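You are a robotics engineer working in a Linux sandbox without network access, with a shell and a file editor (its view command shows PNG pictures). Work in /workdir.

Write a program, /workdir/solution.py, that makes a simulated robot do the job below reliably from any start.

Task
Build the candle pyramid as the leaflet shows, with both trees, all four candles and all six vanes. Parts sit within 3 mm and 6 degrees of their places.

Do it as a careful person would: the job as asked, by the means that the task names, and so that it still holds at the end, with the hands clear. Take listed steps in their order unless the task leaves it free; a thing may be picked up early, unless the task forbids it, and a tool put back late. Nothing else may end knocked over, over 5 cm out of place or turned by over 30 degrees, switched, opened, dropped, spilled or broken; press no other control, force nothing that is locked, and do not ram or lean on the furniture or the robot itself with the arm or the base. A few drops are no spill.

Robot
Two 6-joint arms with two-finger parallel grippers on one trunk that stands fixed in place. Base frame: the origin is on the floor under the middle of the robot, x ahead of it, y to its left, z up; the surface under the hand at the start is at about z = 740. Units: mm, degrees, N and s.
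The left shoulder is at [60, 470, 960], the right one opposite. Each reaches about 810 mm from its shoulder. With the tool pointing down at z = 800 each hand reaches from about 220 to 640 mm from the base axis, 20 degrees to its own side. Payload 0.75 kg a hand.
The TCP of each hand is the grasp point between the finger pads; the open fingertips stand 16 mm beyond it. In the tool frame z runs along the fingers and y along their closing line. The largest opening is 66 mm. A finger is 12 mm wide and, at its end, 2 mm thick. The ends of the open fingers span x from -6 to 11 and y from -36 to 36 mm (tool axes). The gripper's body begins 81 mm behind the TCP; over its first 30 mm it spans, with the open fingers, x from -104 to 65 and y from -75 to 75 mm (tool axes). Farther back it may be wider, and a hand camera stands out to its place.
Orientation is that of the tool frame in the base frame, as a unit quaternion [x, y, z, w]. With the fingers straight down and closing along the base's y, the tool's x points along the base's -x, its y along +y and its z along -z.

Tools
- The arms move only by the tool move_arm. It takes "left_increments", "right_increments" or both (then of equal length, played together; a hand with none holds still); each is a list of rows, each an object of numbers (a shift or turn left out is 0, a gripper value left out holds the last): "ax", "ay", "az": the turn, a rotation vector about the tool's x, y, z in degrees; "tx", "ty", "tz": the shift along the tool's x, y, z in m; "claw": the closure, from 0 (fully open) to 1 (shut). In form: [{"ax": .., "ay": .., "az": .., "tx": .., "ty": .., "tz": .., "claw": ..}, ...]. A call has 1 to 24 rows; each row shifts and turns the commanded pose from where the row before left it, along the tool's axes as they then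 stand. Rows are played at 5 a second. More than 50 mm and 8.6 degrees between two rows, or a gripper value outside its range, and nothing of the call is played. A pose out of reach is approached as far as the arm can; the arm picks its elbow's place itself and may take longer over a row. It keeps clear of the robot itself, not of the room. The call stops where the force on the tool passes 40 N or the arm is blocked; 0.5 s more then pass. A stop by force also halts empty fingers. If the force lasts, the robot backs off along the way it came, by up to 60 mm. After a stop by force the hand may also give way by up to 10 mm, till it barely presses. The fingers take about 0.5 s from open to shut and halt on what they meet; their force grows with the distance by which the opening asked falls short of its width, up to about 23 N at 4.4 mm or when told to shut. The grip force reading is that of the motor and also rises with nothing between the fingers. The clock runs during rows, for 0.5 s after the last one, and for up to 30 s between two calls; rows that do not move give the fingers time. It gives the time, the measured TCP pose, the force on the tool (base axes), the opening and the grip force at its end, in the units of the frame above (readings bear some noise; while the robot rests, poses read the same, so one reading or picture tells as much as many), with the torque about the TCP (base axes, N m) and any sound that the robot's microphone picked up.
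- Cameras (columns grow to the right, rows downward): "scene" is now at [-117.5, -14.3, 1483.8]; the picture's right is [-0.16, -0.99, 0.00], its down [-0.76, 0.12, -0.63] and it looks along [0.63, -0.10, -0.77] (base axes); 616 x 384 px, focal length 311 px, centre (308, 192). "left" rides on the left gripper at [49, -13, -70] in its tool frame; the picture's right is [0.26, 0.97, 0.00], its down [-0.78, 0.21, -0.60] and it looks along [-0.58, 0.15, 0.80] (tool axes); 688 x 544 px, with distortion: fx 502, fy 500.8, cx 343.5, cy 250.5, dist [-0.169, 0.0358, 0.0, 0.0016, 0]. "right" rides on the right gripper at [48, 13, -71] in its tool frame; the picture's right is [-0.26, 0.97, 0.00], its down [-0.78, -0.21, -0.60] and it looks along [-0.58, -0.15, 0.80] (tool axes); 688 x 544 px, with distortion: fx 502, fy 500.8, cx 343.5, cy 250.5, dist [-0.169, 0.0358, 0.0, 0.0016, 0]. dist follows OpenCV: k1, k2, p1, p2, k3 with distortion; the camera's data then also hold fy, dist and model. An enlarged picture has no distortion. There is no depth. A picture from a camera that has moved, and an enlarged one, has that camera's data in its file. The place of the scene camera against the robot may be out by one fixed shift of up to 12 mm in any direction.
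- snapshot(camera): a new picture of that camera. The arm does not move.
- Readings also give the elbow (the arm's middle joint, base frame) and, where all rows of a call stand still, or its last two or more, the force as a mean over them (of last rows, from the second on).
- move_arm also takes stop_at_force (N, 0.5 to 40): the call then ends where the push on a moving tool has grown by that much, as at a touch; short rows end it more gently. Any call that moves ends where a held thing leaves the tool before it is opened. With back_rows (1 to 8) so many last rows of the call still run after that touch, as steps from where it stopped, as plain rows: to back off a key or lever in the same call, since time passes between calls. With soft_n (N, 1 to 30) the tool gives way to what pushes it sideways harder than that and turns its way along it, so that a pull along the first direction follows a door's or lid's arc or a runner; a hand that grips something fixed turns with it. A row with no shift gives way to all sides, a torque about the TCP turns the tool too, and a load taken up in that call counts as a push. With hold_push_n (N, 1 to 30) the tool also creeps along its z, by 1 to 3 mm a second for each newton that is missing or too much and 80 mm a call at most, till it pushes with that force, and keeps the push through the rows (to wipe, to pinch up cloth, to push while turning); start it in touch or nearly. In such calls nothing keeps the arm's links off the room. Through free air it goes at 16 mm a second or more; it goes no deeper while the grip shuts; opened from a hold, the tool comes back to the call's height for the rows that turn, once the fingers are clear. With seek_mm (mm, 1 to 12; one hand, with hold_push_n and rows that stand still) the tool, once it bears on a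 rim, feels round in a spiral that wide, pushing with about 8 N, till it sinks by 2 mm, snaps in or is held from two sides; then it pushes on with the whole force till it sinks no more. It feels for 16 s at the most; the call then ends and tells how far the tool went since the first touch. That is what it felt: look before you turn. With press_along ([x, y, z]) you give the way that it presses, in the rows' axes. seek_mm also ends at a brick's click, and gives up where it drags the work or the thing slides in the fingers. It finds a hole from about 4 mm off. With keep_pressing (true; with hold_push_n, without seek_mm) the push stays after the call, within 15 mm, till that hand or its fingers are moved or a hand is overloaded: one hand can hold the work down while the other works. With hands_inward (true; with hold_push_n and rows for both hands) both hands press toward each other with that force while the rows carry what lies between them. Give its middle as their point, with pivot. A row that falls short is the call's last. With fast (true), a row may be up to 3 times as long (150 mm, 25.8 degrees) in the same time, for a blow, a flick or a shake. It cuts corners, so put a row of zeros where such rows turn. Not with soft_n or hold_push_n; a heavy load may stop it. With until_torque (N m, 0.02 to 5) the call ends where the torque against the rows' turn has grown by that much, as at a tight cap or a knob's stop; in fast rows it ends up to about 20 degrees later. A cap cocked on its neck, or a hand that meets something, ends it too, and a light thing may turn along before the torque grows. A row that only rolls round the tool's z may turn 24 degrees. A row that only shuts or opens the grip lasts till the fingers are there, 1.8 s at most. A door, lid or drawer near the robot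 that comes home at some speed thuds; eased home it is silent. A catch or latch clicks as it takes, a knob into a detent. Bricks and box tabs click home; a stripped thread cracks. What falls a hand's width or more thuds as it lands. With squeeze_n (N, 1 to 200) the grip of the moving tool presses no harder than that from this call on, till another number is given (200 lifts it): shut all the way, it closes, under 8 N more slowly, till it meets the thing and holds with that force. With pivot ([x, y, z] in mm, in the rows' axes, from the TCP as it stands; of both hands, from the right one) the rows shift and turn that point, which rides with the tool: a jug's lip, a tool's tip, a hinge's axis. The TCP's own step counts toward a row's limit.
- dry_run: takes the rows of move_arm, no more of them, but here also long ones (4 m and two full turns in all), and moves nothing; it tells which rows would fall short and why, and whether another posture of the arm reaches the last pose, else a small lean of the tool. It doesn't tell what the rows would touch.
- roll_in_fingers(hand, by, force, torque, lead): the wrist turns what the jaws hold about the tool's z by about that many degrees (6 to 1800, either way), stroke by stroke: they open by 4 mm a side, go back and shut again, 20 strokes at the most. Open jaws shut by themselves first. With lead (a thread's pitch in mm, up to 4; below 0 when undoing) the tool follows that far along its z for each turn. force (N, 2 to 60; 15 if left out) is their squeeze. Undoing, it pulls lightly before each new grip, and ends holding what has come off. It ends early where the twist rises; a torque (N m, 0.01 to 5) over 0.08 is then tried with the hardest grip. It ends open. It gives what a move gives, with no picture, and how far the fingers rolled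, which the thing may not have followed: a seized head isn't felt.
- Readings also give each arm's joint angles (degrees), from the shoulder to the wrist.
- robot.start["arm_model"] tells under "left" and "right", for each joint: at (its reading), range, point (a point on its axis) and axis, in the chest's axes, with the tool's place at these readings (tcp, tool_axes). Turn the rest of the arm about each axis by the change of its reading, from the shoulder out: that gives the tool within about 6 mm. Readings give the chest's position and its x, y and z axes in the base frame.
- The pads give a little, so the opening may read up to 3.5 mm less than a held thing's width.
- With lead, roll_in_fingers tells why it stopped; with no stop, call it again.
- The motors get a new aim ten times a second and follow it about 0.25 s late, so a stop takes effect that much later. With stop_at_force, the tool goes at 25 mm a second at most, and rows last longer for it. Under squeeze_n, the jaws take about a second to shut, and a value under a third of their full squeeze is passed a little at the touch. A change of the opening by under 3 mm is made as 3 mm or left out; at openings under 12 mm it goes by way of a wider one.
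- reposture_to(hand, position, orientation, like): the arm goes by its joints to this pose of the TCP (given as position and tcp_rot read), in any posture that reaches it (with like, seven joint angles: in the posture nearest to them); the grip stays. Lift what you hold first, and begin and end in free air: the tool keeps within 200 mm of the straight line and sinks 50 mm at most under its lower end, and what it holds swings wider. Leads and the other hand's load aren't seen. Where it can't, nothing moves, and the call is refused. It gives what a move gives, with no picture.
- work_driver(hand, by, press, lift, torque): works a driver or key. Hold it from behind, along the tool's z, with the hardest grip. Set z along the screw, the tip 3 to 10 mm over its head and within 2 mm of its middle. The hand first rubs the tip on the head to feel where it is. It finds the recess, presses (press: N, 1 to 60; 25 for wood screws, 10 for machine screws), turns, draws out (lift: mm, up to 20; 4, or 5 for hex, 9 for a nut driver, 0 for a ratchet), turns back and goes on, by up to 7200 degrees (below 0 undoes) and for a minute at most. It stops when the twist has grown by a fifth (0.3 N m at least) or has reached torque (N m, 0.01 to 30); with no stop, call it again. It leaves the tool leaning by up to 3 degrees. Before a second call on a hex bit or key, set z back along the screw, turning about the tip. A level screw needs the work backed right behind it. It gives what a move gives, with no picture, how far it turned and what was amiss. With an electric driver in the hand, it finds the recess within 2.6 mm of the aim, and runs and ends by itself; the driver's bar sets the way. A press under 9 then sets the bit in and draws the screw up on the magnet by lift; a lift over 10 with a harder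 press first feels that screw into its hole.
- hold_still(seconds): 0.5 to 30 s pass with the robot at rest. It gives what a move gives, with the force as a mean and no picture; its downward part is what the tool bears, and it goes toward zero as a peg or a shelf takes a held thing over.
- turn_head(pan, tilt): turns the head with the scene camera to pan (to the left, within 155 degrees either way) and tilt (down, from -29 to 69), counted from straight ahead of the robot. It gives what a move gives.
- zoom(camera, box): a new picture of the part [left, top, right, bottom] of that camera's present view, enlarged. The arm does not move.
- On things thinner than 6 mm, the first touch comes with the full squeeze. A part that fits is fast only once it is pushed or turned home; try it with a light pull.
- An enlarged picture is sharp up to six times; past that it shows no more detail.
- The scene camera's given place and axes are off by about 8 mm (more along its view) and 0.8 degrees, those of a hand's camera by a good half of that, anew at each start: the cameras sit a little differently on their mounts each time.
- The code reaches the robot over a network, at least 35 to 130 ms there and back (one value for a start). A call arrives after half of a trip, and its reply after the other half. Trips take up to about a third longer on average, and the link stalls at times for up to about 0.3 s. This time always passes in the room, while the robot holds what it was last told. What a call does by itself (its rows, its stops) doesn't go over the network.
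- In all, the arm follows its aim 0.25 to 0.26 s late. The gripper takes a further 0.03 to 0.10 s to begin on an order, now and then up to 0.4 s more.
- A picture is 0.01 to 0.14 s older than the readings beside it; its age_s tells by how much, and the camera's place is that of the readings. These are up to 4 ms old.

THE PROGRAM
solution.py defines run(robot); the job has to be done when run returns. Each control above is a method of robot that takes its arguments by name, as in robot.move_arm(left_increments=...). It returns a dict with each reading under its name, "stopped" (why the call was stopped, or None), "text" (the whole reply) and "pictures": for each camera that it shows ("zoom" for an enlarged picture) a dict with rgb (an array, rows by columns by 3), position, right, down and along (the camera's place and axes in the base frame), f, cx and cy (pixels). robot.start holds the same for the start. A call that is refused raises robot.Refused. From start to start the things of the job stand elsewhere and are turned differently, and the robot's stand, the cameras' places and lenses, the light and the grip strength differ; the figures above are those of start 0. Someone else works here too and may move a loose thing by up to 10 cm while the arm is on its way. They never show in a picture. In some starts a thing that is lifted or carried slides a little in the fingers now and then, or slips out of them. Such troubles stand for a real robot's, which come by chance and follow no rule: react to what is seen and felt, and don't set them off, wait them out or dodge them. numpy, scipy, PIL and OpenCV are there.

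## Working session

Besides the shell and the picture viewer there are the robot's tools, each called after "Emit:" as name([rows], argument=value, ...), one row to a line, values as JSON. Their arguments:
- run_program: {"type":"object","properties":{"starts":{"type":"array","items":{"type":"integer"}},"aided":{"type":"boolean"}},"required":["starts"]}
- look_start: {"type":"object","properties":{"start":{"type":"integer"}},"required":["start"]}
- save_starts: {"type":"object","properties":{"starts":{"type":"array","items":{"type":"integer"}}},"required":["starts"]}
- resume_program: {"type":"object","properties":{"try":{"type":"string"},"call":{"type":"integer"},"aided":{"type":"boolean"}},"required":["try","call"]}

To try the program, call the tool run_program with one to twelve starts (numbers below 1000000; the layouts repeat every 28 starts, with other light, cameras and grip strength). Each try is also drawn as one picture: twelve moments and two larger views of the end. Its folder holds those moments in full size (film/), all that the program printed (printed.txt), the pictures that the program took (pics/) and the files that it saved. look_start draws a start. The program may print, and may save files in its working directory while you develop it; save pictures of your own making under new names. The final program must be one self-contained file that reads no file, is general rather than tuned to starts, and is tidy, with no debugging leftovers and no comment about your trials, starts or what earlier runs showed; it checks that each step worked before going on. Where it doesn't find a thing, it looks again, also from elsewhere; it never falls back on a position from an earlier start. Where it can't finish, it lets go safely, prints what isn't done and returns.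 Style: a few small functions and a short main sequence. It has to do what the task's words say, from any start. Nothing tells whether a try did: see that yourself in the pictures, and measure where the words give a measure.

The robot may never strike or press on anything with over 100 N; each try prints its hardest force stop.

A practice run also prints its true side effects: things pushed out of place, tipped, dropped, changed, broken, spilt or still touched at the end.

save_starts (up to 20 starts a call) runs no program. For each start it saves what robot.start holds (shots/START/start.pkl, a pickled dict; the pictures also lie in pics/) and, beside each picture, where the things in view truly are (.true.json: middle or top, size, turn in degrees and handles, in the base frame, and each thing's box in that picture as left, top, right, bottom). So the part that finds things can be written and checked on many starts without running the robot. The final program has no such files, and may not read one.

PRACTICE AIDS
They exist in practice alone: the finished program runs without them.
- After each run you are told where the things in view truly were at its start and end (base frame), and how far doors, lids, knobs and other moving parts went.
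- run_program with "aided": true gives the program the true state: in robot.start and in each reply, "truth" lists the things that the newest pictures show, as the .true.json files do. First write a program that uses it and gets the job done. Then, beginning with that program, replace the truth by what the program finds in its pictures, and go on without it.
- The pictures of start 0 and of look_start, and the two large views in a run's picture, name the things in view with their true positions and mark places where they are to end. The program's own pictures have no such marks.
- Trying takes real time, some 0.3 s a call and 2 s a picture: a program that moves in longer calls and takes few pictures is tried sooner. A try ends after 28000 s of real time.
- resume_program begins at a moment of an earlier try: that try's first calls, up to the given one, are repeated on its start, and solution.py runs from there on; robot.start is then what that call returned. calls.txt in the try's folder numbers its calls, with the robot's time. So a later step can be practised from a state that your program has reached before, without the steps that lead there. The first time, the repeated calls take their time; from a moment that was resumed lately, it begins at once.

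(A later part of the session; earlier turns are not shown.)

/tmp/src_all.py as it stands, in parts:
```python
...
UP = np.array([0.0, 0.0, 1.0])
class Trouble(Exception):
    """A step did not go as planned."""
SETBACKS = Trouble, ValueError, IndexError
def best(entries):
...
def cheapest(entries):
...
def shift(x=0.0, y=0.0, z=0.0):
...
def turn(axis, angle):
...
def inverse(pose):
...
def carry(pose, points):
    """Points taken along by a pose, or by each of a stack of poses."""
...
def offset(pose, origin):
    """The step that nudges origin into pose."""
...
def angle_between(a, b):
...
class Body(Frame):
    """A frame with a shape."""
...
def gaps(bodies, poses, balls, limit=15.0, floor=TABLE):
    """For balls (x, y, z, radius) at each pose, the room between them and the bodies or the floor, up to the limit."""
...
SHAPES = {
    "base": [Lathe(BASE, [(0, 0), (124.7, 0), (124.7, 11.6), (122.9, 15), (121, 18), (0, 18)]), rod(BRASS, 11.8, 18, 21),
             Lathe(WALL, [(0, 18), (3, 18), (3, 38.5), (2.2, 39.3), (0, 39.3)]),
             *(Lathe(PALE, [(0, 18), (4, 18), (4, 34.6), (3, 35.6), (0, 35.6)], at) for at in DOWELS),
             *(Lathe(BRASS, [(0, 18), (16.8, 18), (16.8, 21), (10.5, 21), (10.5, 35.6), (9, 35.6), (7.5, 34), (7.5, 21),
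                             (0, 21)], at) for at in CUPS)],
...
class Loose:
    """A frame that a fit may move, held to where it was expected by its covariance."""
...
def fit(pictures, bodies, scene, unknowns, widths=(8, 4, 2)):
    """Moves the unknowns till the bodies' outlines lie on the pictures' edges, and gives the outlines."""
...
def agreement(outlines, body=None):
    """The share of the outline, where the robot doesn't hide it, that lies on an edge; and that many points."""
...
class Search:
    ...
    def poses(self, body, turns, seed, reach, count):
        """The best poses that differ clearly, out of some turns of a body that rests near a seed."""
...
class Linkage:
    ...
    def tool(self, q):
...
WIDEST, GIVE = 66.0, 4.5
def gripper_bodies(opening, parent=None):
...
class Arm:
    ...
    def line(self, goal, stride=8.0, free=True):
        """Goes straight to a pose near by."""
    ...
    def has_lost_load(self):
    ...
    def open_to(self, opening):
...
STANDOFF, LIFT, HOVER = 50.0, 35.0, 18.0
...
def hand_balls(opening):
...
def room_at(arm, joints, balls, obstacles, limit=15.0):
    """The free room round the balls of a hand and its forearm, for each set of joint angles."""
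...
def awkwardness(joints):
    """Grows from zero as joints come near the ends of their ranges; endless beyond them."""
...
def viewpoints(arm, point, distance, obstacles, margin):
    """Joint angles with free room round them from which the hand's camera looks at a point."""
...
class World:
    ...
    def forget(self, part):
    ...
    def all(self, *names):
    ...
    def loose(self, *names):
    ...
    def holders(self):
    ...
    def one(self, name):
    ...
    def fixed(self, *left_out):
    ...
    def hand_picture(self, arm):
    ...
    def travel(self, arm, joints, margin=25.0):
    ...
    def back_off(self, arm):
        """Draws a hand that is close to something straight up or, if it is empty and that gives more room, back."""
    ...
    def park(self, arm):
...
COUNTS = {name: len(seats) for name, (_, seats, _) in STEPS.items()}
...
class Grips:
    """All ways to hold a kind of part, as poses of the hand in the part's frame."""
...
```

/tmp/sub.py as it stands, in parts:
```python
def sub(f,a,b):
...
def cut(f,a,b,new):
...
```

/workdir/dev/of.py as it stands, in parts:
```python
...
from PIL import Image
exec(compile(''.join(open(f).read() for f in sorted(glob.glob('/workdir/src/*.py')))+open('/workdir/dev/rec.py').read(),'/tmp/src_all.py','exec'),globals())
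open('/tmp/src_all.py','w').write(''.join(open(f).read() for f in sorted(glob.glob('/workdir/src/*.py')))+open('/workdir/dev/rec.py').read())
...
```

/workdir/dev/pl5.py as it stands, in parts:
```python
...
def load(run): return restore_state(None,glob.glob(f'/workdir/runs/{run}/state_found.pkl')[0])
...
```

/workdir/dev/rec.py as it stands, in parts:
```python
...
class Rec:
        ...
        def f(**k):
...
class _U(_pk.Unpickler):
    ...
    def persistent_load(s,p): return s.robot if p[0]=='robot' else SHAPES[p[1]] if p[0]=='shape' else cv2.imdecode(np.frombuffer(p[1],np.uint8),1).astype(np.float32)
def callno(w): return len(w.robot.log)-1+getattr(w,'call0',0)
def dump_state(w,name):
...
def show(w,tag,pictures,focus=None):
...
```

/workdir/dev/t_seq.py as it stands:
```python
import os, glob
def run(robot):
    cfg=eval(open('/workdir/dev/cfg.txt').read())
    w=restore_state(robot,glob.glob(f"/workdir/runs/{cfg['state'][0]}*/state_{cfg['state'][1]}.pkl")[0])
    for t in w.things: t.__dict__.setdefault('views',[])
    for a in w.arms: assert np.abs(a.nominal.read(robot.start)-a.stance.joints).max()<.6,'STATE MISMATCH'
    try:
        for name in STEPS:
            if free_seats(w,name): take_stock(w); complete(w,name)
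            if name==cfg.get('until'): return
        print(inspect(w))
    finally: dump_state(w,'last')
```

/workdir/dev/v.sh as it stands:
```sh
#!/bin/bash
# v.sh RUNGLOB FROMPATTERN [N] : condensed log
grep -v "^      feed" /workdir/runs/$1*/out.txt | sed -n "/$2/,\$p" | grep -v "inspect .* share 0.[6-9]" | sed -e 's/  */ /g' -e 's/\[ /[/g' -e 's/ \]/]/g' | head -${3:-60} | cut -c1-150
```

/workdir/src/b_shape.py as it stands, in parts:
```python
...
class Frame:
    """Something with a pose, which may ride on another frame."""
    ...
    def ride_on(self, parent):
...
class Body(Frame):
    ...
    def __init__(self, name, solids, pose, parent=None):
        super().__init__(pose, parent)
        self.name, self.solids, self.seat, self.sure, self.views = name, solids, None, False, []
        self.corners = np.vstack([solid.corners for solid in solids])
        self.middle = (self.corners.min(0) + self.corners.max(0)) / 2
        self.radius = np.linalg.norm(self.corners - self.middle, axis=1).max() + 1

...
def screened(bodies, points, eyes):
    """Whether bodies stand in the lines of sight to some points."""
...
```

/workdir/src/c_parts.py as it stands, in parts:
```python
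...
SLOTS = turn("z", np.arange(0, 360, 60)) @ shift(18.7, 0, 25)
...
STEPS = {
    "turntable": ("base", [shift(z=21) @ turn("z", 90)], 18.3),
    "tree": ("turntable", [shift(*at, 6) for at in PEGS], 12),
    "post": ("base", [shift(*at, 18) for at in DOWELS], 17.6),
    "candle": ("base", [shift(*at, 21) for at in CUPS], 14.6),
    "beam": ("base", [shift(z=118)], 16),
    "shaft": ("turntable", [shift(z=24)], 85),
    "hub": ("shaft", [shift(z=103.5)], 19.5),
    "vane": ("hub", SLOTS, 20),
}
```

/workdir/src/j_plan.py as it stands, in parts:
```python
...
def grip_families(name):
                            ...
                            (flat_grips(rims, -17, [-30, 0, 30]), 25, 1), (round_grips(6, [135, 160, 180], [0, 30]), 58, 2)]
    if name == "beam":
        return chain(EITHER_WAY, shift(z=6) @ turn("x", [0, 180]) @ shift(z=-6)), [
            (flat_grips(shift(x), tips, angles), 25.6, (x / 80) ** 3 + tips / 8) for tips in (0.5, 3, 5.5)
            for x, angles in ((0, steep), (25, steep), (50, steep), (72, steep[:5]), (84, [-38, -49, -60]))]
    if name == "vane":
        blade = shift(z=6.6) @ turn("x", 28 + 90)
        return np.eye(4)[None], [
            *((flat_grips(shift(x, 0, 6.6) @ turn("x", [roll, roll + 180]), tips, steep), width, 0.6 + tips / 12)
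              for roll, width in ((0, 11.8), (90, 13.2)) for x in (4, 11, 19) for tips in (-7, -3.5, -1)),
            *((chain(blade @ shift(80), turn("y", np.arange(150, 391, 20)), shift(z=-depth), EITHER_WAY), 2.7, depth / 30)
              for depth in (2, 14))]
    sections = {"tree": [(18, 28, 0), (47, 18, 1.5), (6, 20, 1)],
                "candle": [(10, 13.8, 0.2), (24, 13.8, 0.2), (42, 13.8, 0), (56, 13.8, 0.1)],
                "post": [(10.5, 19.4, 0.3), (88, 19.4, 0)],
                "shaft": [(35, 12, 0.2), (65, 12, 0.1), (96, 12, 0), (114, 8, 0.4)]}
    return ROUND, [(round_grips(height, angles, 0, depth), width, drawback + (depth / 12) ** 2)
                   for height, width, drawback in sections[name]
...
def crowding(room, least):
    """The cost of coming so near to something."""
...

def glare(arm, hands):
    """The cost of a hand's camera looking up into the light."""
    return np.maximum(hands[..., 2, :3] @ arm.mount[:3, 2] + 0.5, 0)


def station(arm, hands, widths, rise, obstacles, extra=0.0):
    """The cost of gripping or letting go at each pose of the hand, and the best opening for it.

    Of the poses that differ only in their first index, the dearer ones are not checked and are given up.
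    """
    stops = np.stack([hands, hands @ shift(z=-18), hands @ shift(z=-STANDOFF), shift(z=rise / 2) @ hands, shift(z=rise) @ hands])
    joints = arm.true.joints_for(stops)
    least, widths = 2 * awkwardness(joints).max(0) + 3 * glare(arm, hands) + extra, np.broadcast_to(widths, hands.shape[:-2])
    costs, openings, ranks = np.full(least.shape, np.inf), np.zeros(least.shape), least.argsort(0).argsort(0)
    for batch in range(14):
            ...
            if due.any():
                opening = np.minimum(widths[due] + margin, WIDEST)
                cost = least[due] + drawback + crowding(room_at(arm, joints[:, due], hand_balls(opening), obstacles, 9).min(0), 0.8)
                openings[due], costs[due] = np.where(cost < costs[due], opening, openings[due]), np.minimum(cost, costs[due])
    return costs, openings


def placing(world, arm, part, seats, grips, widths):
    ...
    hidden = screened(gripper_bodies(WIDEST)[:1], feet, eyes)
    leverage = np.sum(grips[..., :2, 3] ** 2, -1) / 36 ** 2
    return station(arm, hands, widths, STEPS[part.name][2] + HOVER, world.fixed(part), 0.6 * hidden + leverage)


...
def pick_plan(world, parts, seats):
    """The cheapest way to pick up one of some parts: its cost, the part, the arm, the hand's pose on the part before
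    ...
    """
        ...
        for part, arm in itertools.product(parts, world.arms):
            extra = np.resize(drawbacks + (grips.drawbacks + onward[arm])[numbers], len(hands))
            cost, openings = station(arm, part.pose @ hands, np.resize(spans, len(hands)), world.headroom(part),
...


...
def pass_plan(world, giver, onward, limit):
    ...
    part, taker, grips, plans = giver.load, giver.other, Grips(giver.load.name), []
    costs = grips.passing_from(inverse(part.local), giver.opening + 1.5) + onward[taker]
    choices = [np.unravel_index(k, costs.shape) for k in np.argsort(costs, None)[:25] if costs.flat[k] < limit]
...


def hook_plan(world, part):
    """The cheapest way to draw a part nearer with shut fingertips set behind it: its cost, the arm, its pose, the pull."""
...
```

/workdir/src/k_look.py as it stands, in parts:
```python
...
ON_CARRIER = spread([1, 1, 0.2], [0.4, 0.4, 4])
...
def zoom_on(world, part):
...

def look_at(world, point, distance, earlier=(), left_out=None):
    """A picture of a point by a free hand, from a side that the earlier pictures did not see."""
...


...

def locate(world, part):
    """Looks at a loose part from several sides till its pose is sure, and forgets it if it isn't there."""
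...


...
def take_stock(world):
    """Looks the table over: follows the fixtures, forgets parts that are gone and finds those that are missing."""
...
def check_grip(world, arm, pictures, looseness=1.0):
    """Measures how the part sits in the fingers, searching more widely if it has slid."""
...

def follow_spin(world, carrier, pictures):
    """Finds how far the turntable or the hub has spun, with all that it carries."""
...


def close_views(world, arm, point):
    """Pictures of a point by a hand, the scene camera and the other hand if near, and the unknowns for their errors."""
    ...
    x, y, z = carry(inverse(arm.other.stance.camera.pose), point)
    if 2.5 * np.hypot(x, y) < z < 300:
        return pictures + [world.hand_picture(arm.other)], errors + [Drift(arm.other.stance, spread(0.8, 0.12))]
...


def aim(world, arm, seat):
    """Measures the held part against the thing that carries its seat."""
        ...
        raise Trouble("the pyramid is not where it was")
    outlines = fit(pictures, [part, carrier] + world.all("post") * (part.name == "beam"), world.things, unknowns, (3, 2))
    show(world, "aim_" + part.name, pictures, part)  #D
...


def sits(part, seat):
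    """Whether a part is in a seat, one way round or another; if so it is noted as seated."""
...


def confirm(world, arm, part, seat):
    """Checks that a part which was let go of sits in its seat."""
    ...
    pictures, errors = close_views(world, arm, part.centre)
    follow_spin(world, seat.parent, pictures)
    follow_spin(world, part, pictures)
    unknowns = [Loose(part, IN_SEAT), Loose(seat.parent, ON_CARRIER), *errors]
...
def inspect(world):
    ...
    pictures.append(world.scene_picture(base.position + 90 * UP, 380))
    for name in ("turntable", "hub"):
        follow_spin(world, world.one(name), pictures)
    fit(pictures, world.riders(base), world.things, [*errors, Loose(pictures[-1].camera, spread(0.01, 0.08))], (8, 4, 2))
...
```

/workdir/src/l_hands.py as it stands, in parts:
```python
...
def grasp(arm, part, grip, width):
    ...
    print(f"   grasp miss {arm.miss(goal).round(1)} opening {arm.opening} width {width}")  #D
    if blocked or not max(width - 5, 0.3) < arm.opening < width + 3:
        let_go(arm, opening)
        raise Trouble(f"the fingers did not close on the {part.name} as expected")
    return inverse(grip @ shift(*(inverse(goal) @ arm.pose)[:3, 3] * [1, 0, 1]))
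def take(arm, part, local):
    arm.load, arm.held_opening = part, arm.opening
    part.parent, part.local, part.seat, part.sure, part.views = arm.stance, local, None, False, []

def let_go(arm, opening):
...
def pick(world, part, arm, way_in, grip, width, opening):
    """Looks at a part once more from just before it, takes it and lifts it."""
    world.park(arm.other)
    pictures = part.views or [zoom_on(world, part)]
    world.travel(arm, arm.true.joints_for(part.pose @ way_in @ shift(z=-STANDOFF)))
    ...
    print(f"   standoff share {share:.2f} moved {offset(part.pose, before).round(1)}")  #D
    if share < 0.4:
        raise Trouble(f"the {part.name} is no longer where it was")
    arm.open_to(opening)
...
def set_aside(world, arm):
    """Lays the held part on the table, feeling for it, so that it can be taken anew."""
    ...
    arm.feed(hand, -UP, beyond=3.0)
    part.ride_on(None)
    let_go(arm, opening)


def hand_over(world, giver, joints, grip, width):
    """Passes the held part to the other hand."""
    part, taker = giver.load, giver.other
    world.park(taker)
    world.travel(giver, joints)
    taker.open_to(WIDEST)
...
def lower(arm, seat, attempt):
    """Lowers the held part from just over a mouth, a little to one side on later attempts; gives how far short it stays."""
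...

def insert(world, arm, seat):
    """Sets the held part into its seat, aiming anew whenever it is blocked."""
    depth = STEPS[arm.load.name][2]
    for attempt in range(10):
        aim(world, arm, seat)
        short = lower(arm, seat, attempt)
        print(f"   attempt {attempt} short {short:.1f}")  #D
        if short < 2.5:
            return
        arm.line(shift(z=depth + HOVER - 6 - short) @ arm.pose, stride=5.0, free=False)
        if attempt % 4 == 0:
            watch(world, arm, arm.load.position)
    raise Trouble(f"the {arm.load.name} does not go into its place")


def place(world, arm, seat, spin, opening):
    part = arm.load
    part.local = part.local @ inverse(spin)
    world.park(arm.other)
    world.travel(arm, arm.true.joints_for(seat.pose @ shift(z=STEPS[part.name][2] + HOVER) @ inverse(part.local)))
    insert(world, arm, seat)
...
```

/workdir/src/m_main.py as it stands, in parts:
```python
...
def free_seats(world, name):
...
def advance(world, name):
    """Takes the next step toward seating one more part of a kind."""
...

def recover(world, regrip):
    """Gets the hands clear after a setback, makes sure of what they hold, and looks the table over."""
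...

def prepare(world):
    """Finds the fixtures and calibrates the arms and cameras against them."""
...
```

View /workdir/pics/a.png

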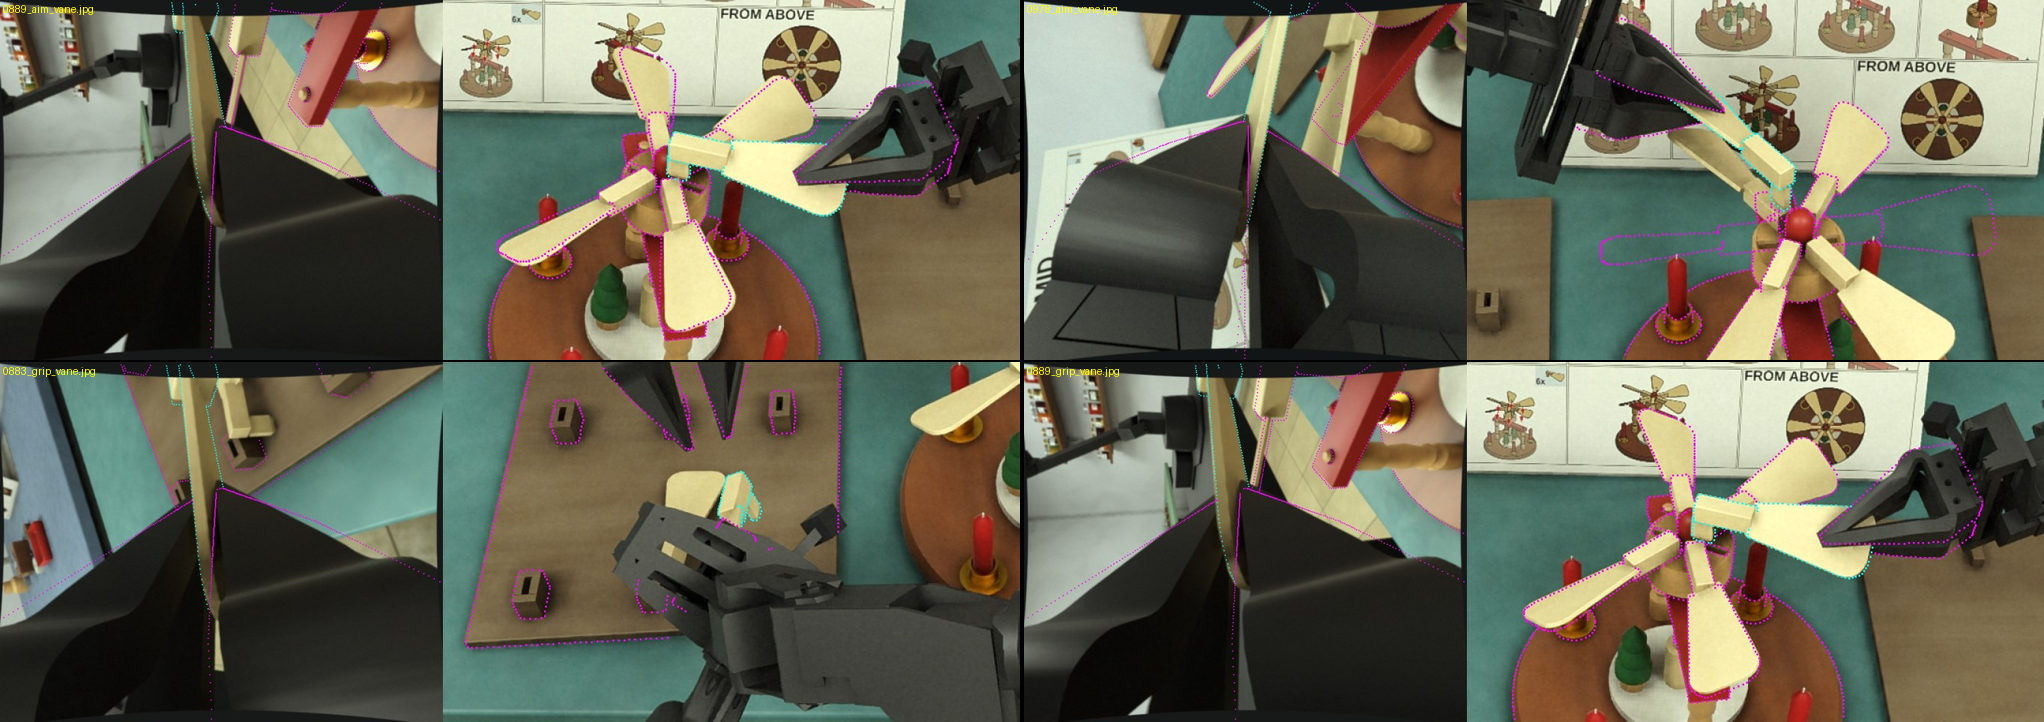

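```bash
cd /workdir; dev/v.sh 032_start58 "vane try 9 " 45 | grep -v "identify vane share 0.9\|meeting\|aim all"; for s in 58 59; do grep -B9 "did not close" runs/032_start$s/out.txt | cut -c1-130; done; cd dev; python ovs.py 032_start58 '095*standoff' '096*locate'
```

```text
vane try 9 call 1086 cpu 339
 identify vane share 0.81 merit 632/466 at [226.6 179.7 751.2] tilt 135
 pick vane cost 17.8 left at [22. 16. 7.] lean 45 width 13.2 open 21 skew 0
 standoff share 0.41 moved [-0. -0.1 -0.1 0.4 -0.6 0.1]
 grasp miss [0.3 0.3 0.9 0.1 -0.1 -0.2] opening 13.0 width 13.2
 in hand share 0.86 moved [0.4 -0.4 0.5 -1.4 -0.1 -0.2] opening 13.0
 pass cost inf direct inf []
 place cost inf left open 0
Setback: the vane cannot be set in as it is held
vane try 10 call 1116 cpu 347
 in hand share 0.81 moved [-0.4 0.5 1.1 0.5 0.1 -0.1] opening 13.0
 pass cost inf direct inf []
 place cost inf left open 0
Setback: the vane cannot be set in as it is held
vane try 11 call 1131 cpu 349
 identify vane share 0.87 merit 1151/1105 at [486.7 513.9 739.4] tilt 29
 identify vane share 0.82 merit 1610/1536 at [480.2 517.4 753.9] tilt 154
 identify vane share 0.82 merit 1976/1768 at [479.7 517.6 753.8] tilt 152
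 pick vane cost 6.2 left at [7. -0. -5.] lean 44 width 11.8 open 28 skew 0
 standoff share 0.94 moved [0.1 -0. -0.1 0. -0.2 0.1]
 grasp miss [-0.2 -0.6 1.1 -0.1 -0.2 -0.1] opening 11.0 width 11.8
 in hand share 0.85 moved [-0.8 0. 1. -0.1 0.2 0.9] opening 11.0
 pass cost 6.6 direct inf (array([16., -0., 19.]), array([360., 240., 1010.]))
 in hand share 0.79 moved [-0.6 0.2 -0.9 -0. -0.1 -0.6] opening 11.0
 grasp miss [-1.1 1.2 -1.1 0.1 0.7 -0.1] opening 15.4 width 11.8
Setback: the fingers did not close on the vane as expected
vane try 12 call 1199 cpu 378
 pick vane cost 6.8 left at [7. -0. -5.] lean 44 width 11.8 open 28 skew 0
 standoff share 0.86 moved [0. 0.1 -0. -0.2 0.1 -0.]
 grasp miss [-1.5 -0.6 -0.4 -0. 0.2 0.1] opening 11.0 width 11.8
 in hand share 0.87 moved [-0.1 -0.3 -0.3 -0.9 -0. -0.1] opening 11.0
 pass cost 6.6 direct inf (array([16., -0., 19.]), array([360., 240., 1010.]))
 in hand share 0.81 moved [0.4 0.3 -1. 0.6 0.1 0.2] opening 11.0
 grasp miss [-1.4 0.5 -0.2 0.1 0.7 -0.1] opening 15.4 width 11.8
Setback: the fingers did not close on the vane as expected
vane try 13 call 1260 cpu 390
Not finished: a vane could not be set in. Still to be set in: 1 x vane
  pass cost 4.4 direct 10.7 (array([22.,  0., 20.]), array([420., 240., 870.]))
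   in hand share 0.81 moved [ 0.2  0.4 -0.7 -0.3 -0.2  0.1] opening 1.9
   meeting share 0.84 drift [-0.1  0.2 -0.3 -0.  -0.   0. ]
      feed settle miss [-1.1  1.2  0.6  0.2  0.   0.1]
      feed settle miss [-0.1  0.5  0.2 -0.  -0.1  0.1]
      feed aim 4.8 miss [ 4.4  2.5 -3.1 -0.1 -0.1 -0.1] F [ -7.6 -20.5   3.1]
      feed aim 2.3 miss [ 2.4  0.9 -1.5 -0.  -0.1 -0. ] F [ -7.4 -20.4   3.1]
      feed aim -0.0 miss [ 0.6 -0.1 -0.6  0.  -0.1  0. ] F [ -7.5 -20.8   3.4]
   grasp miss [-0.2 -0.   0.8  0.7  0.4 -0.4] opening 15.1 width 11.8
Setback: the fingers did not close on the vane as expected
--
      feed settle miss [ 1.8 -0.3 -1.5 -0.1 -0.2 -0. ]
      feed settle miss [-1.1 -1.2 -0.3  0.2  0.3 -0. ]
      feed settle miss [ 0.3  0.5  3.5  0.5  0.7 -0.3]
      feed settle miss [-0.2  0.4  1.6  0.4  0.3 -0.1]
      feed aim 5.6 miss [ 0.5  6.1 -1.5 -0.1 -0.  -0.2] F [-11.6 -17.7   2.1]
      feed aim 3.1 miss [ 0.7  3.6 -1.  -0.1 -0.  -0. ] F [-11.9 -18.1   1.6]
      feed aim 0.6 miss [ 0.1  1.2 -0.3 -0.1 -0.   0.1] F [-12.5 -17.8   1.7]
      feed aim -0.0 miss [-0.2  0.8  0.2 -0.2 -0.   0.1] F [-12.9 -17.9   2. ]
   grasp miss [-1.1  1.2 -1.1  0.1  0.7 -0.1] opening 15.4 width 11.8
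Setback: the fingers did not close on the vane as expected
--
  pass cost 6.6 direct inf (array([16., -0., 19.]), array([ 360.,  240., 1010.]))
   in hand share 0.81 moved [ 0.4  0.3 -1.   0.6  0.1  0.2] opening 11.0
   meeting share 0.84 drift [ 0.1  0.3 -0.   0.  -0.  -0. ]
      feed settle miss [ 1.1 -0.1  1.4 -0.   0.  -0.3]
      feed aim 5.1 miss [ 1.2  4.6 -0.1 -0.   0.2  0.2] F [-11.9 -17.6   1.6]
      feed aim 2.6 miss [0.4 2.6 0.8 0.  0.1 0. ] F [-12.3 -17.9   2.1]
      feed aim 0.1 miss [0.8 0.  1.5 0.  0.1 0.2] F [-12.2 -18.3   1.9]
      feed aim -0.0 miss [ 1.2 -0.3  1.2  0.   0.1 -0.1] F [-11.9 -17.7   1.4]
   grasp miss [-1.4  0.5 -0.2  0.1  0.7 -0.1] opening 15.4 width 11.8
Setback: the fingers did not close on the vane as expected
vane try 1 call 750 cpu 224
  pick vane cost 1.4 left at [14.  0. 16.] lean 28 width 11.8 open 28 skew 0
   standoff share 0.99 moved [ 0.1  0.1  0.   0.  -0.  -0. ]
      feed settle miss [ 1.3 -1.4  1.1 -0.4 -0.3 -0. ]
      feed settle miss [-0.8 -0.1 -0.2  0.  -0.1  0. ]
      feed aim 4.6 miss [ 1.5  0.5 -4.9  0.3  0.1 -0. ] F [-3.6  2.6  2.7]
      feed aim 2.1 miss [ 0.9  0.5 -3.2  0.3  0.   0.1] F [-5.2  2.8  5.5]
      feed aim -0.0 miss [ 0.5  0.1  0.   0.1 -0.1  0.2] F [-6.8  4.3  4.4]
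   grasp miss [ 0.2 -0.   0.2  0.1 -0.   0.3] opening 16.5 width 11.8
Setback: the fingers did not close on the vane as expected
--
   in hand share 0.73 moved [-0.1  0.2 -1.1  1.1  0.4 -0.6] opening 10.7
   meeting share 0.85 drift [-0.2  0.7  0.   0.  -0.  -0.1]
      feed settle miss [ 2.  -0.3 -0.3 -0.3  0.   0.2]
      feed settle miss [-0.8 -0.1 -0.8 -0.1  0.2  0.2]
      feed aim 6.0 miss [-0.6  6.4 -2.7  0.   0.1 -0. ] F [-12.6 -18.2   1.5]
      feed aim 3.5 miss [-0.8  4.1 -1.4  0.1  0.2 -0. ] F [-12.8 -18.8   1.6]
      feed aim 1.0 miss [-0.2  1.9 -0.5  0.   0.1  0. ] F [-13.  -17.1   1.8]
      feed aim -0.0 miss [-0.6  0.6 -0.3  0.1  0.2  0.1] F [-12.8 -17.2   1. ]
   grasp miss [-0.9  0.7 -0.6  0.1  0.1  0.2] opening 15.1 width 11.8
Setback: the fingers did not close on the vane as expected
1 (591, 480)
```

View /workdir/pics/a.png

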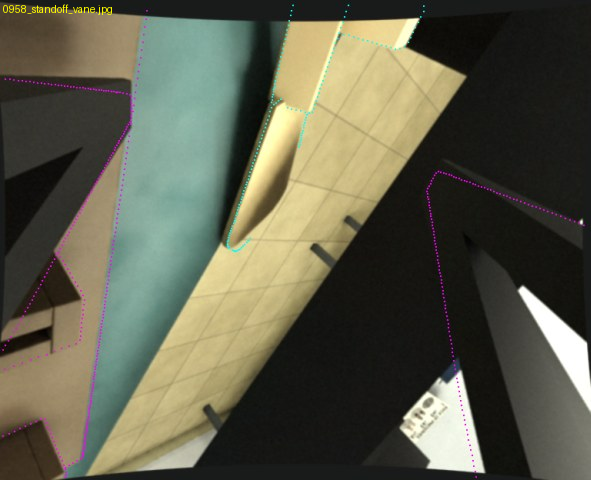

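```bash
cd /workdir/dev; cat > g1.py <<'E'
from of import *
g=Grips('vane'); part=[Body('vane',SHAPES['vane'],np.eye(4))]
print(len(g.poses))
for p in ([22,0,20],[16,0,19],[14,0,16],[22,0,16],[16,0,16],[16,0,15],[16,0,13],[22,0,22],[7,0,20],[21,0,16]):
    for k in np.flatnonzero((np.abs(g.poses[:,:3,3]-p).max(1)<.55)&(np.abs(g.widths-11.8)<.1)):
        P=g.poses[k]; r=[]
        for dx,dz in((0,0),(2,0),(-2,0),(0,2),(4,0),(-4,0),(0,4)):
            ws=np.arange(11.8,24,.5); ok=gaps(part,(P@shift(dx,0,dz))[None].repeat(len(ws),0),hand_balls(ws),2,-np.inf)>-.4; r.append(ws[ok.argmax()].round(1))
        print(p,'z',P[:3,2].round(2),'x',P[:3,0].round(2),'tip',carry(P,[3.5,0,15.5]).round(1),np.array(r))
E
python g1.py; ls ../runs/032_start59/ov | grep jpg | awk '$0>"0745" && $0<"0790"' | tr '\n' ' '; python ovs.py 032_start5 '075*standoff' '11[6-9]*meeting' '12*meeting'
```

```text
406
[22, 0, 20] z [ 0.26  0.   -0.97] x [-0.97  0.   -0.26] tip [23.   0.   3.7] [11.8 11.8 11.8 11.8 11.8 13.3 11.8]
[22, 0, 20] z [ 0.5   0.   -0.87] x [-0.87  0.   -0.5 ] tip [26.8  0.   4.3] [11.8 11.8 11.8 11.8 11.8 19.3 19.8]
[22, 0, 20] z [-0.26  0.   -0.97] x [-0.97  0.    0.26] tip [15.   0.   6.2] [11.8 11.8 11.8 11.8 11.8 11.8 11.8]
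[16, 0, 19] z [-0.5   0.   -0.87] x [ 0.87  0.   -0.5 ] tip [11.2  0.   4.4] [11.8 11.8 11.8 11.8 11.8 11.8 11.8]
[16, 0, 19] z [ 0.  0. -1.] x [1. 0. 0.] tip [19.   0.   3.1] [11.8 11.8 11.8 11.8 11.8 11.8 11.8]
[16, 0, 19] z [ 0.5   0.   -0.87] x [0.87 0.   0.5 ] tip [26.8  0.   6.8] [11.8 11.8 11.8 11.8 20.8 11.8 12.8]
[14, 0, 16] z [ 0.26  0.   -0.97] x [-0.97  0.   -0.26] tip [15.   0.   0.2] [11.8 11.8 11.8 11.8 11.8 11.8 11.8]
[14, 0, 16] z [ 0.5   0.   -0.87] x [-0.87  0.   -0.5 ] tip [18.8  0.   0.8] [11.8 11.8 11.8 11.8 11.8 11.8 11.8]
[14, 0, 16] z [-0.5   0.   -0.87] x [-0.87  0.    0.5 ] tip [3.2 0.  4.4] [11.8 11.8 11.8 11.8 11.8 11.8 11.8]
[14, 0, 16] z [-0.71  0.   -0.71] x [-0.71  0.    0.71] tip [0.  0.  7.4] [11.8 11.8 11.8 11.8 11.8 11.8 11.8]
[22, 0, 16] z [ 0.26  0.   -0.97] x [-0.97  0.   -0.26] tip [23.   0.   0.2] [11.8 11.8 11.8 11.8 11.8 16.8 11.8]
[22, 0, 16] z [-0.5   0.   -0.87] x [-0.87  0.    0.5 ] tip [11.2  0.   4.4] [11.8 11.8 11.8 11.8 11.8 13.8 11.8]
[22, 0, 16] z [-0.71  0.   -0.71] x [-0.71  0.    0.71] tip [8.  0.  7.4] [11.8 11.8 11.8 11.8 11.8 14.8 11.8]
[16, 0, 16] z [-0.5   0.   -0.87] x [ 0.87  0.   -0.5 ] tip [11.2  0.   0.9] [11.8 11.8 11.8 11.8 11.8 11.8 11.8]
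[16, 0, 16] z [-0.26  0.   -0.97] x [ 0.97  0.   -0.26] tip [15.   0.   0.2] [11.8 11.8 11.8 11.8 11.8 11.8 11.8]
[16, 0, 16] z [ 0.5   0.   -0.87] x [0.87 0.   0.5 ] tip [26.8  0.   4.3] [11.8 11.8 11.8 11.8 19.3 11.8 19.8]
[16, 0, 15] z [-0.71  0.   -0.71] x [ 0.71  0.   -0.71] tip [8.  0.  1.4] [11.8 13.8 11.8 11.8 16.3 11.8 11.8]
[16, 0, 15] z [ 0.  0. -1.] x [1. 0. 0.] tip [19.   0.  -0.4] [11.8 11.8 11.8 11.8 11.8 11.8 11.8]
[16, 0, 13] z [ 0.5   0.   -0.87] x [0.87 0.   0.5 ] tip [26.8  0.   0.8] [11.8 11.8 11.8 11.8 19.8 11.8 11.8]
[22, 0, 22] z [ 0.26  0.   -0.97] x [-0.97  0.   -0.26] tip [23.   0.   6.2] [11.8 11.8 11.8 11.8 11.8 11.8 11.8]
[7, 0, 20] z [ 0.26  0.   -0.97] x [-0.97  0.   -0.26] tip [8.  0.  3.7] [11.8 11.8 11.8 11.8 11.8 11.8 11.8]
[7, 0, 20] z [ 0.5   0.   -0.87] x [-0.87  0.   -0.5 ] tip [11.8  0.   4.3] [11.8 11.8 11.8 11.8 11.8 11.8 11.8]
[7, 0, 20] z [-0.26  0.   -0.97] x [-0.97  0.    0.26] tip [-0.   0.   6.2] [11.8 11.8 11.8 11.8 11.8 11.8 11.8]
[21, 0, 16] z [-0.71  0.   -0.71] x [-0.71  0.    0.71] tip [8.  0.  7.4] [11.8 11.8 11.8 11.8 11.8 14.8 11.8]
0750_seated_vane.jpg 0753_standoff_vane.jpg 0773_stock.jpg 0777_locate_vane.jpg 0780_standoff_vane.jpg 3 (1911, 722)
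```

View /workdir/pics/a.png

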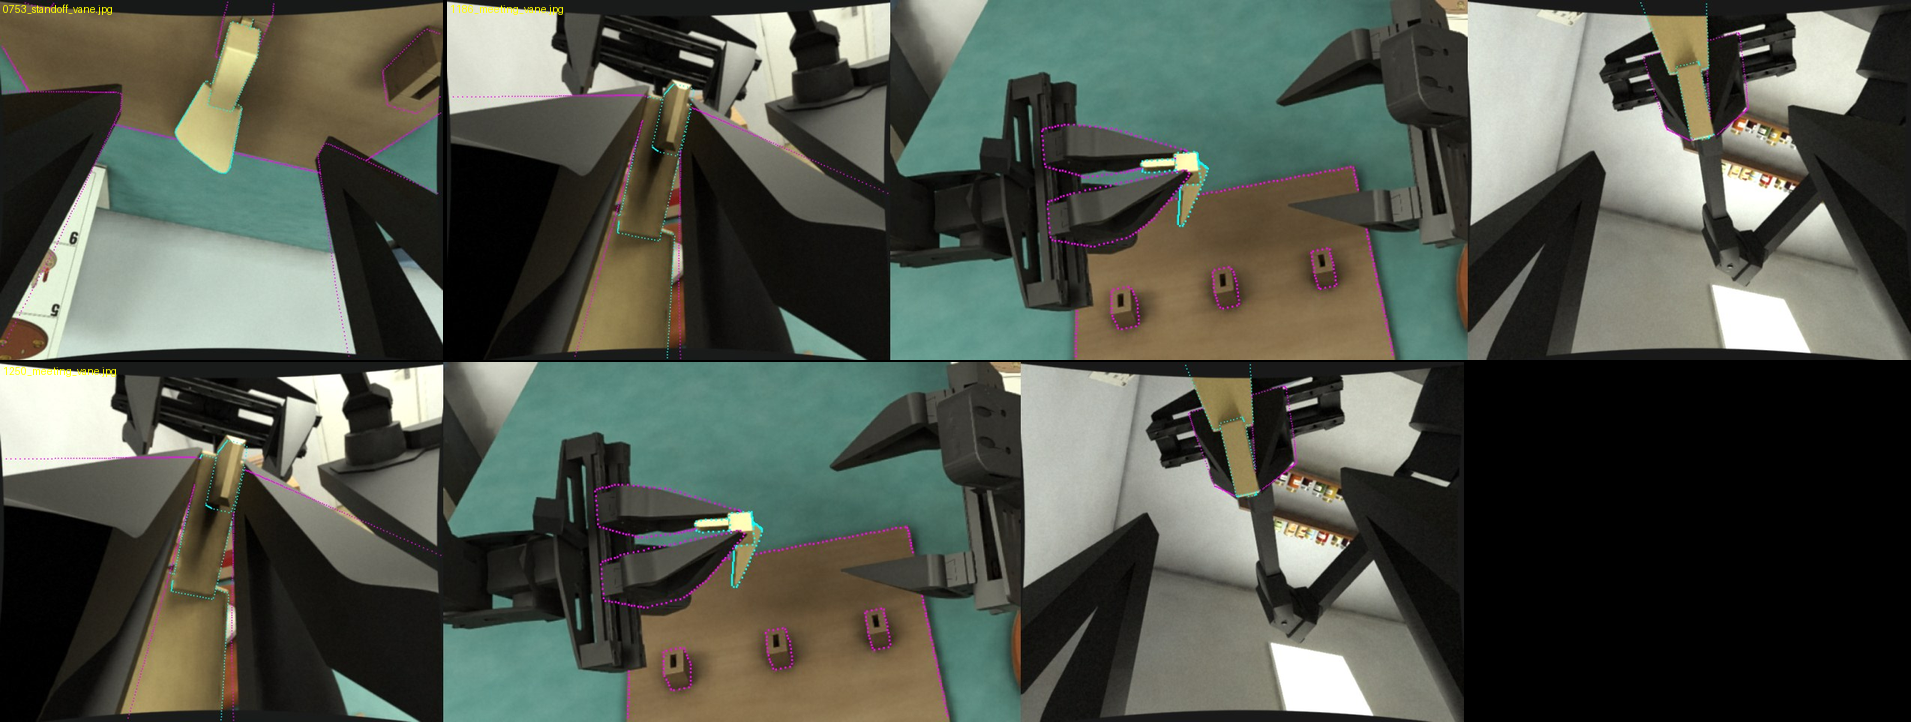

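```bash
cd /workdir/dev; cat > ed.py <<'E'
from sub import *
sub('b_shape.py','''        self.name, self.solids, self.seat, self.sure, self.views = name, solids, None, False, []
''','''        self.name, self.solids, self.seat, self.sure = name, solids, None, False
        self.views, self.failed_grips, self.setbacks = [], [], 0
''')
sub('c_parts.py','"shaft": ("turntable", [shift(z=24)], 85)','"shaft": ("base", [shift(z=45)], 85)')
sub('c_parts.py','''    "vane": ("hub", SLOTS, 20),
}
''','''    "vane": ("hub", SLOTS, 20),
}
GUIDES = {"beam": ("post",), "shaft": ("beam", "turntable")}
SPINNING = "turntable", "hub"
''')
sub('j_plan.py','''tips, steep), width, 0.6 + tips / 12)
              for roll, width in ((0, 11.8), (90, 13.2)) for x in (4, 11, 19) for tips in (-7, -3.5, -1)),''','''tips, angles), width, 0.6 + tips / 12)
              for roll, width in ((0, 11.8), (90, 13.2)) for tips in (-7, -3.5, -1)
              for x, angles in ((4, steep), (11, steep[:8]), (19, steep[:6]))),''')
sub('j_plan.py','''    leverage = np.sum(grips[..., :2, 3] ** 2, -1) / 36 ** 2
''','''    leverage = (np.linalg.norm(grips[..., :2, 3], axis=-1) / 36) ** 3
''')
sub('j_plan.py','''                cost = least[due] + drawback + crowding(room_at(arm, joints[:, due], hand_balls(opening), obstacles, 9).min(0), 0.8)
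''','''                room = gaps(obstacles, hands[due], hand_balls(widths[due]), 9)
                for stop in joints:
                    room = np.minimum(room, room_at(arm, stop[due], hand_balls(opening), obstacles, 9))
                cost = least[due] + drawback + crowding(room, 0.8)
''')
sub('j_plan.py','''def glare(''','''def distrust(part, grips):
    """The cost of grips for being like those that have failed on a part."""
    return sum(2.0 * np.all(np.abs(grips - failed) < (0.45, 0.45, 0.45, 9), (-1, -2)) for failed in part.failed_grips)


def glare(''')
sub('j_plan.py','onward[arm])[numbers], len(hands))','onward[arm])[numbers], len(hands)) + distrust(part, hands)')
sub('j_plan.py','giver.opening + 1.5) + onward[taker]','giver.opening + 1.5) + onward[taker] + distrust(part, grips.turned)')
cut('k_look.py','def look_at(','def locate(','''def turn_to(world, point, distance, eyes=(), left_out=None, ahead=()):
    """Turns a free hand's camera to a point, from another side than some eyes; gives that arm, if any."""
    sides, options = np.array([world.head.position, *eyes]) - point, []
    busy = [body for arm in world.holders() for body in arm.stance.bodies] + list(ahead)
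    for arm in (arm for arm in world.arms if arm.load is None):
        joints = viewpoints(arm, point, distance, world.fixed() + busy, 45 if busy else 30)
        places = (arm.true.tool(joints) @ arm.mount)[:, :3, 3]
        cost = awkwardness(joints) + np.abs(joints - arm.joints).mean(1) / 60 + np.linalg.norm(point - arm.true.shoulder[:3, 3]) / 150
        cost += 3 * screened(world.fixed(left_out) + busy, point, places)
        cost -= angle_between((places - point)[:, None], sides).min(1, initial=55) / 20
        options += [(cost.min(), arm, joints[cost.argmin()])] if len(cost) else []
    if not options:
        return []
    _, arm, joints = cheapest(options)
    if not busy:
        world.park(arm.other)
    world.travel(arm, joints)
    arm.open_to(WIDEST)
    return [arm]


def look_at(world, point, distance, earlier=(), left_out=None):
    """A picture of a point by a free hand, from a side that the earlier pictures did not see."""
    eyes = [picture.camera.position for picture in earlier]
    return [world.hand_picture(arm) for arm in turn_to(world, point, distance, eyes, left_out)]


def watch(world, arm, point, poses=()):
    """Brings the free hand's camera to bear on a point near the held part, clear of the holding hand's next poses."""
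    ahead = [body for pose in poses for body in gripper_bodies(WIDEST, Frame(pose))]
    any(turn_to(world, point, distance, [arm.stance.camera.position], arm.load, ahead) for distance in (220, 300))


''')
sub('k_look.py','if 2.5 * np.hypot(x, y) < z < 300:','if 2.5 * np.hypot(x, y) < z < 380:')
cut('k_look.py','def follow_spin(','def close_views','''def follow_spin(world, carrier, pictures, left_out=None):
    """Finds how far the turntable or the hub has spun, with the parts that it carries."""
    riders, home, tried = [body for body in world.riders(carrier) if body is not left_out], carrier.pose, []
    for angles in (range(-24, 25, 8), [*range(-176, -24, 8), *range(32, 180, 8)]) if carrier.name in SPINNING else ():
        for angle in angles:
            carrier.pose = home @ turn("z", angle)
            share, hits = agreement(fit(pictures, riders, world.things, [Loose(carrier, ON_CARRIER)], (12, 5)))
            tried.append((hits - 2 * np.sqrt(abs(angle)), share, carrier.pose))
        _, share, carrier.pose = best(tried)
        print(f"   spin {carrier.name} share {share:.2f} by {offset(carrier.pose, home)[5]:.0f}") if share < 0.6 or abs(offset(carrier.pose, home)[5]) > 8 else 0  #D
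        if share > 0.6:
            break


''')
sub('k_look.py','[part, carrier] + world.all("post") * (part.name == "beam")','[part, carrier] + world.all(*GUIDES.get(part.name, ()))')
cut('k_look.py','def sits(','def confirm(','''def misfit(part, pose, seat):
    """How far a part at a pose is off a seat, as a share of what is allowed."""
    off = offset(pose, seat.pose)
    twist = abs(off[5]) / 9 * (part.name in ("beam", "vane"))
    return max(np.linalg.norm(off[:3]) / 2.6, np.linalg.norm(off[3:5]) / 5.5, twist)


def sits(part, seat):
    """Whether a part is in a seat, one way round or another; if so it is noted as seated."""
    pose = min(part.pose @ Grips(part.name).symmetries, key=lambda pose: misfit(part, pose, seat))
    if misfit(part, pose, seat) < 1:
        part.pose = pose if part.name == "beam" else part.pose
        part.ride_on(seat.parent)
        part.seat = seat
    else:
        part.ride_on(None)
        part.seat, part.sure = None, False
    return part.seat is seat


''')
sub('k_look.py','    follow_spin(world, seat.parent, pictures)\n','    follow_spin(world, seat.parent, pictures, part)\n')
sub('k_look.py','for name in ("turntable", "hub"):\n        follow_spin','for name in SPINNING:\n        follow_spin')
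sub('k_look.py','''        part.pose = pose if part.name == "beam" else part.pose
''','')
sub('k_look.py','''    pose = min(part.pose @ Grips(part.name).symmetries, key=lambda pose: misfit(part, pose, seat))
    if misfit(part, pose, seat) < 1:''','''    if min(misfit(part, part.pose @ spin, seat) for spin in Grips(part.name).symmetries) < 1:''')
sub('l_hands.py','''    if share < 0.4:
        raise Trouble(f"the {part.name} is no longer where it was")''','''    if share < 0.27:
        raise Trouble(f"the {part.name} is no longer where it was")''')
sub('l_hands.py','''    world.park(arm.other)
    pictures = part.views or''','''    part.failed_grips.append(way_in)
    world.park(arm.other)
    pictures = part.views or''')
sub('l_hands.py','''    part, taker = giver.load, giver.other
''','''    part, taker = giver.load, giver.other
    part.failed_grips.append(grip)
''')
sub('l_hands.py','''    part.parent, part.local, part.seat''','''    part.failed_grips.pop()
    part.parent, part.local, part.seat''')
sub('l_hands.py','''    if blocked or not max(width - 5, 0.3) < arm.opening < width + 3:
''','''    if blocked or not max(width - 5, 0.3) < arm.opening < width + 3:
        show(world_of[0], "badgrasp", [world_of[0].hand_picture(arm), zoom_on(world_of[0], part)], part)  #D
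''')
sub('/workdir/dev/rec.py',"def callno(w): return","world_of=[None]\ndef callno(w): world_of[0]=w; return")
sub('l_hands.py','''    part.ride_on(None)
    let_go(arm, opening)


def hand_over''','''    part.ride_on(None)
    part.setbacks = 0
    let_go(arm, opening)


def hand_over''')
cut('l_hands.py','def insert(','def place(','''def insert(world, arm, seat):
    """Sets the held part into its seat under the eye of the other hand, aiming anew till it is seen to be in."""
    part, depth = arm.load, STEPS[arm.load.name][2]
    for attempt in range(8):
        if attempt % 3 == 0:
            goal = seat.pose @ inverse(part.local)
            watch(world, arm, part.position - HOVER / 2 * UP, [goal, goal @ shift(z=-STANDOFF)])
        aim(world, arm, seat)
        short = lower(arm, seat, attempt)
        print(f"   attempt {attempt} short {short:.1f}")  #D
        if short < 3:
            aim(world, arm, seat)
            print(f"   before release off seat {offset(part.pose, seat.pose).round(1)} misfit {misfit(part, part.pose, seat):.2f}")  #D
            if misfit(part, part.pose, seat) < 1.2:
                return
        arm.line(shift(z=depth + HOVER - 6 - short) @ arm.pose, stride=5.0, free=False)
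    raise Trouble(f"the {part.name} does not go into its place")


''')
cut('m_main.py','def recover(','def prepare(','''def recover(world):
    """Gets the hands clear after a setback, makes sure of what they hold or lays it down, and looks the table over."""
    for arm in world.arms:
        if arm.has_lost_load():
            world.forget(arm.load)
            arm.load = None
        world.back_off(arm)
    for arm in world.holders():
        world.park(arm.other)
        arm.load.setbacks += 1
        if arm.load.setbacks > 2:
            set_aside(world, arm)
        else:
            world.park(arm)
            watch(world, arm, arm.load.centre)
            check_grip(world, arm, close_views(world, arm, arm.load.centre)[0])
    take_stock(world)


def complete(world, name):
    """Fills all seats for a kind of part, as long as there is progress."""
    tries, shaken = 0, False
    while free_seats(world, name):
        missing, tries = len(free_seats(world, name)), tries + 1
        print(name, "try", tries, "call", callno(world), "cpu", round(_tm.process_time()))  #D
        if tries > 14:
            raise Trouble(f"a {name} could not be set in")
        try:
            if shaken:
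                recover(world)
            shaken = False
            advance(world, name)
        except SETBACKS as trouble:
            print("Setback:", trouble)
            _tb.print_exc(file=_sys.stdout) if not isinstance(trouble, Trouble) else 0  #D
            shaken = True
        if len(free_seats(world, name)) < missing:
            tries = 0
            dump_state(world, name + str(COUNTS[name] - missing + 1))  #D


''')
sub('/workdir/dev/t_seq.py',"t.__dict__.setdefault('views',[])","t.__dict__.setdefault('failed_grips',[]); t.__dict__.setdefault('setbacks',0)")
E
python ed.py; cat > mem.py <<'E'
import of,resource,tracemalloc
from of import *
def st(p):
    c,w=of._U(open(glob.glob('/workdir/runs/'+p)[0],'rb')).load()
    for t in w.things: t.__dict__.setdefault('failed_grips',[]); t.__dict__.setdefault('setbacks',0)
    return w
if __name__=='__main__':
  tracemalloc.start()
  def T(name,f):
    tracemalloc.reset_peak(); t=time.time(); r=f(); print(name,round(time.time()-t,1),'s',tracemalloc.get_traced_memory()[1]//1e6,'MB',resource.getrusage(0).ru_maxrss//1000); return r
  w=st('032_start59/state_post2.pkl'); T('candle',lambda:pick_plan(w,w.loose('candle'),free_seats(w,'candle')))
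  T('beam',lambda:pick_plan(w,w.loose('beam'),free_seats(w,'beam')))
  w=st('032_start59/state_vane1.pkl'); T('vane',lambda:pick_plan(w,w.loose('vane'),free_seats(w,'vane')))
  for v in w.loose('vane')[:2]: T('hook',lambda:hook_plan(w,v))
  T('view',lambda:viewpoints(w.arms[0],w.one('hub').position,220,w.fixed(),30))
E
python mem.py
```

```text
candle 12.9 s 55.0 MB 189
beam 4.4 s 22.0 MB 189
vane 6.5 s 115.0 MB 228
hook 0.4 s 87.0 MB 229
hook 0.2 s 66.0 MB 229
view 0.1 s 50.0 MB 229
```

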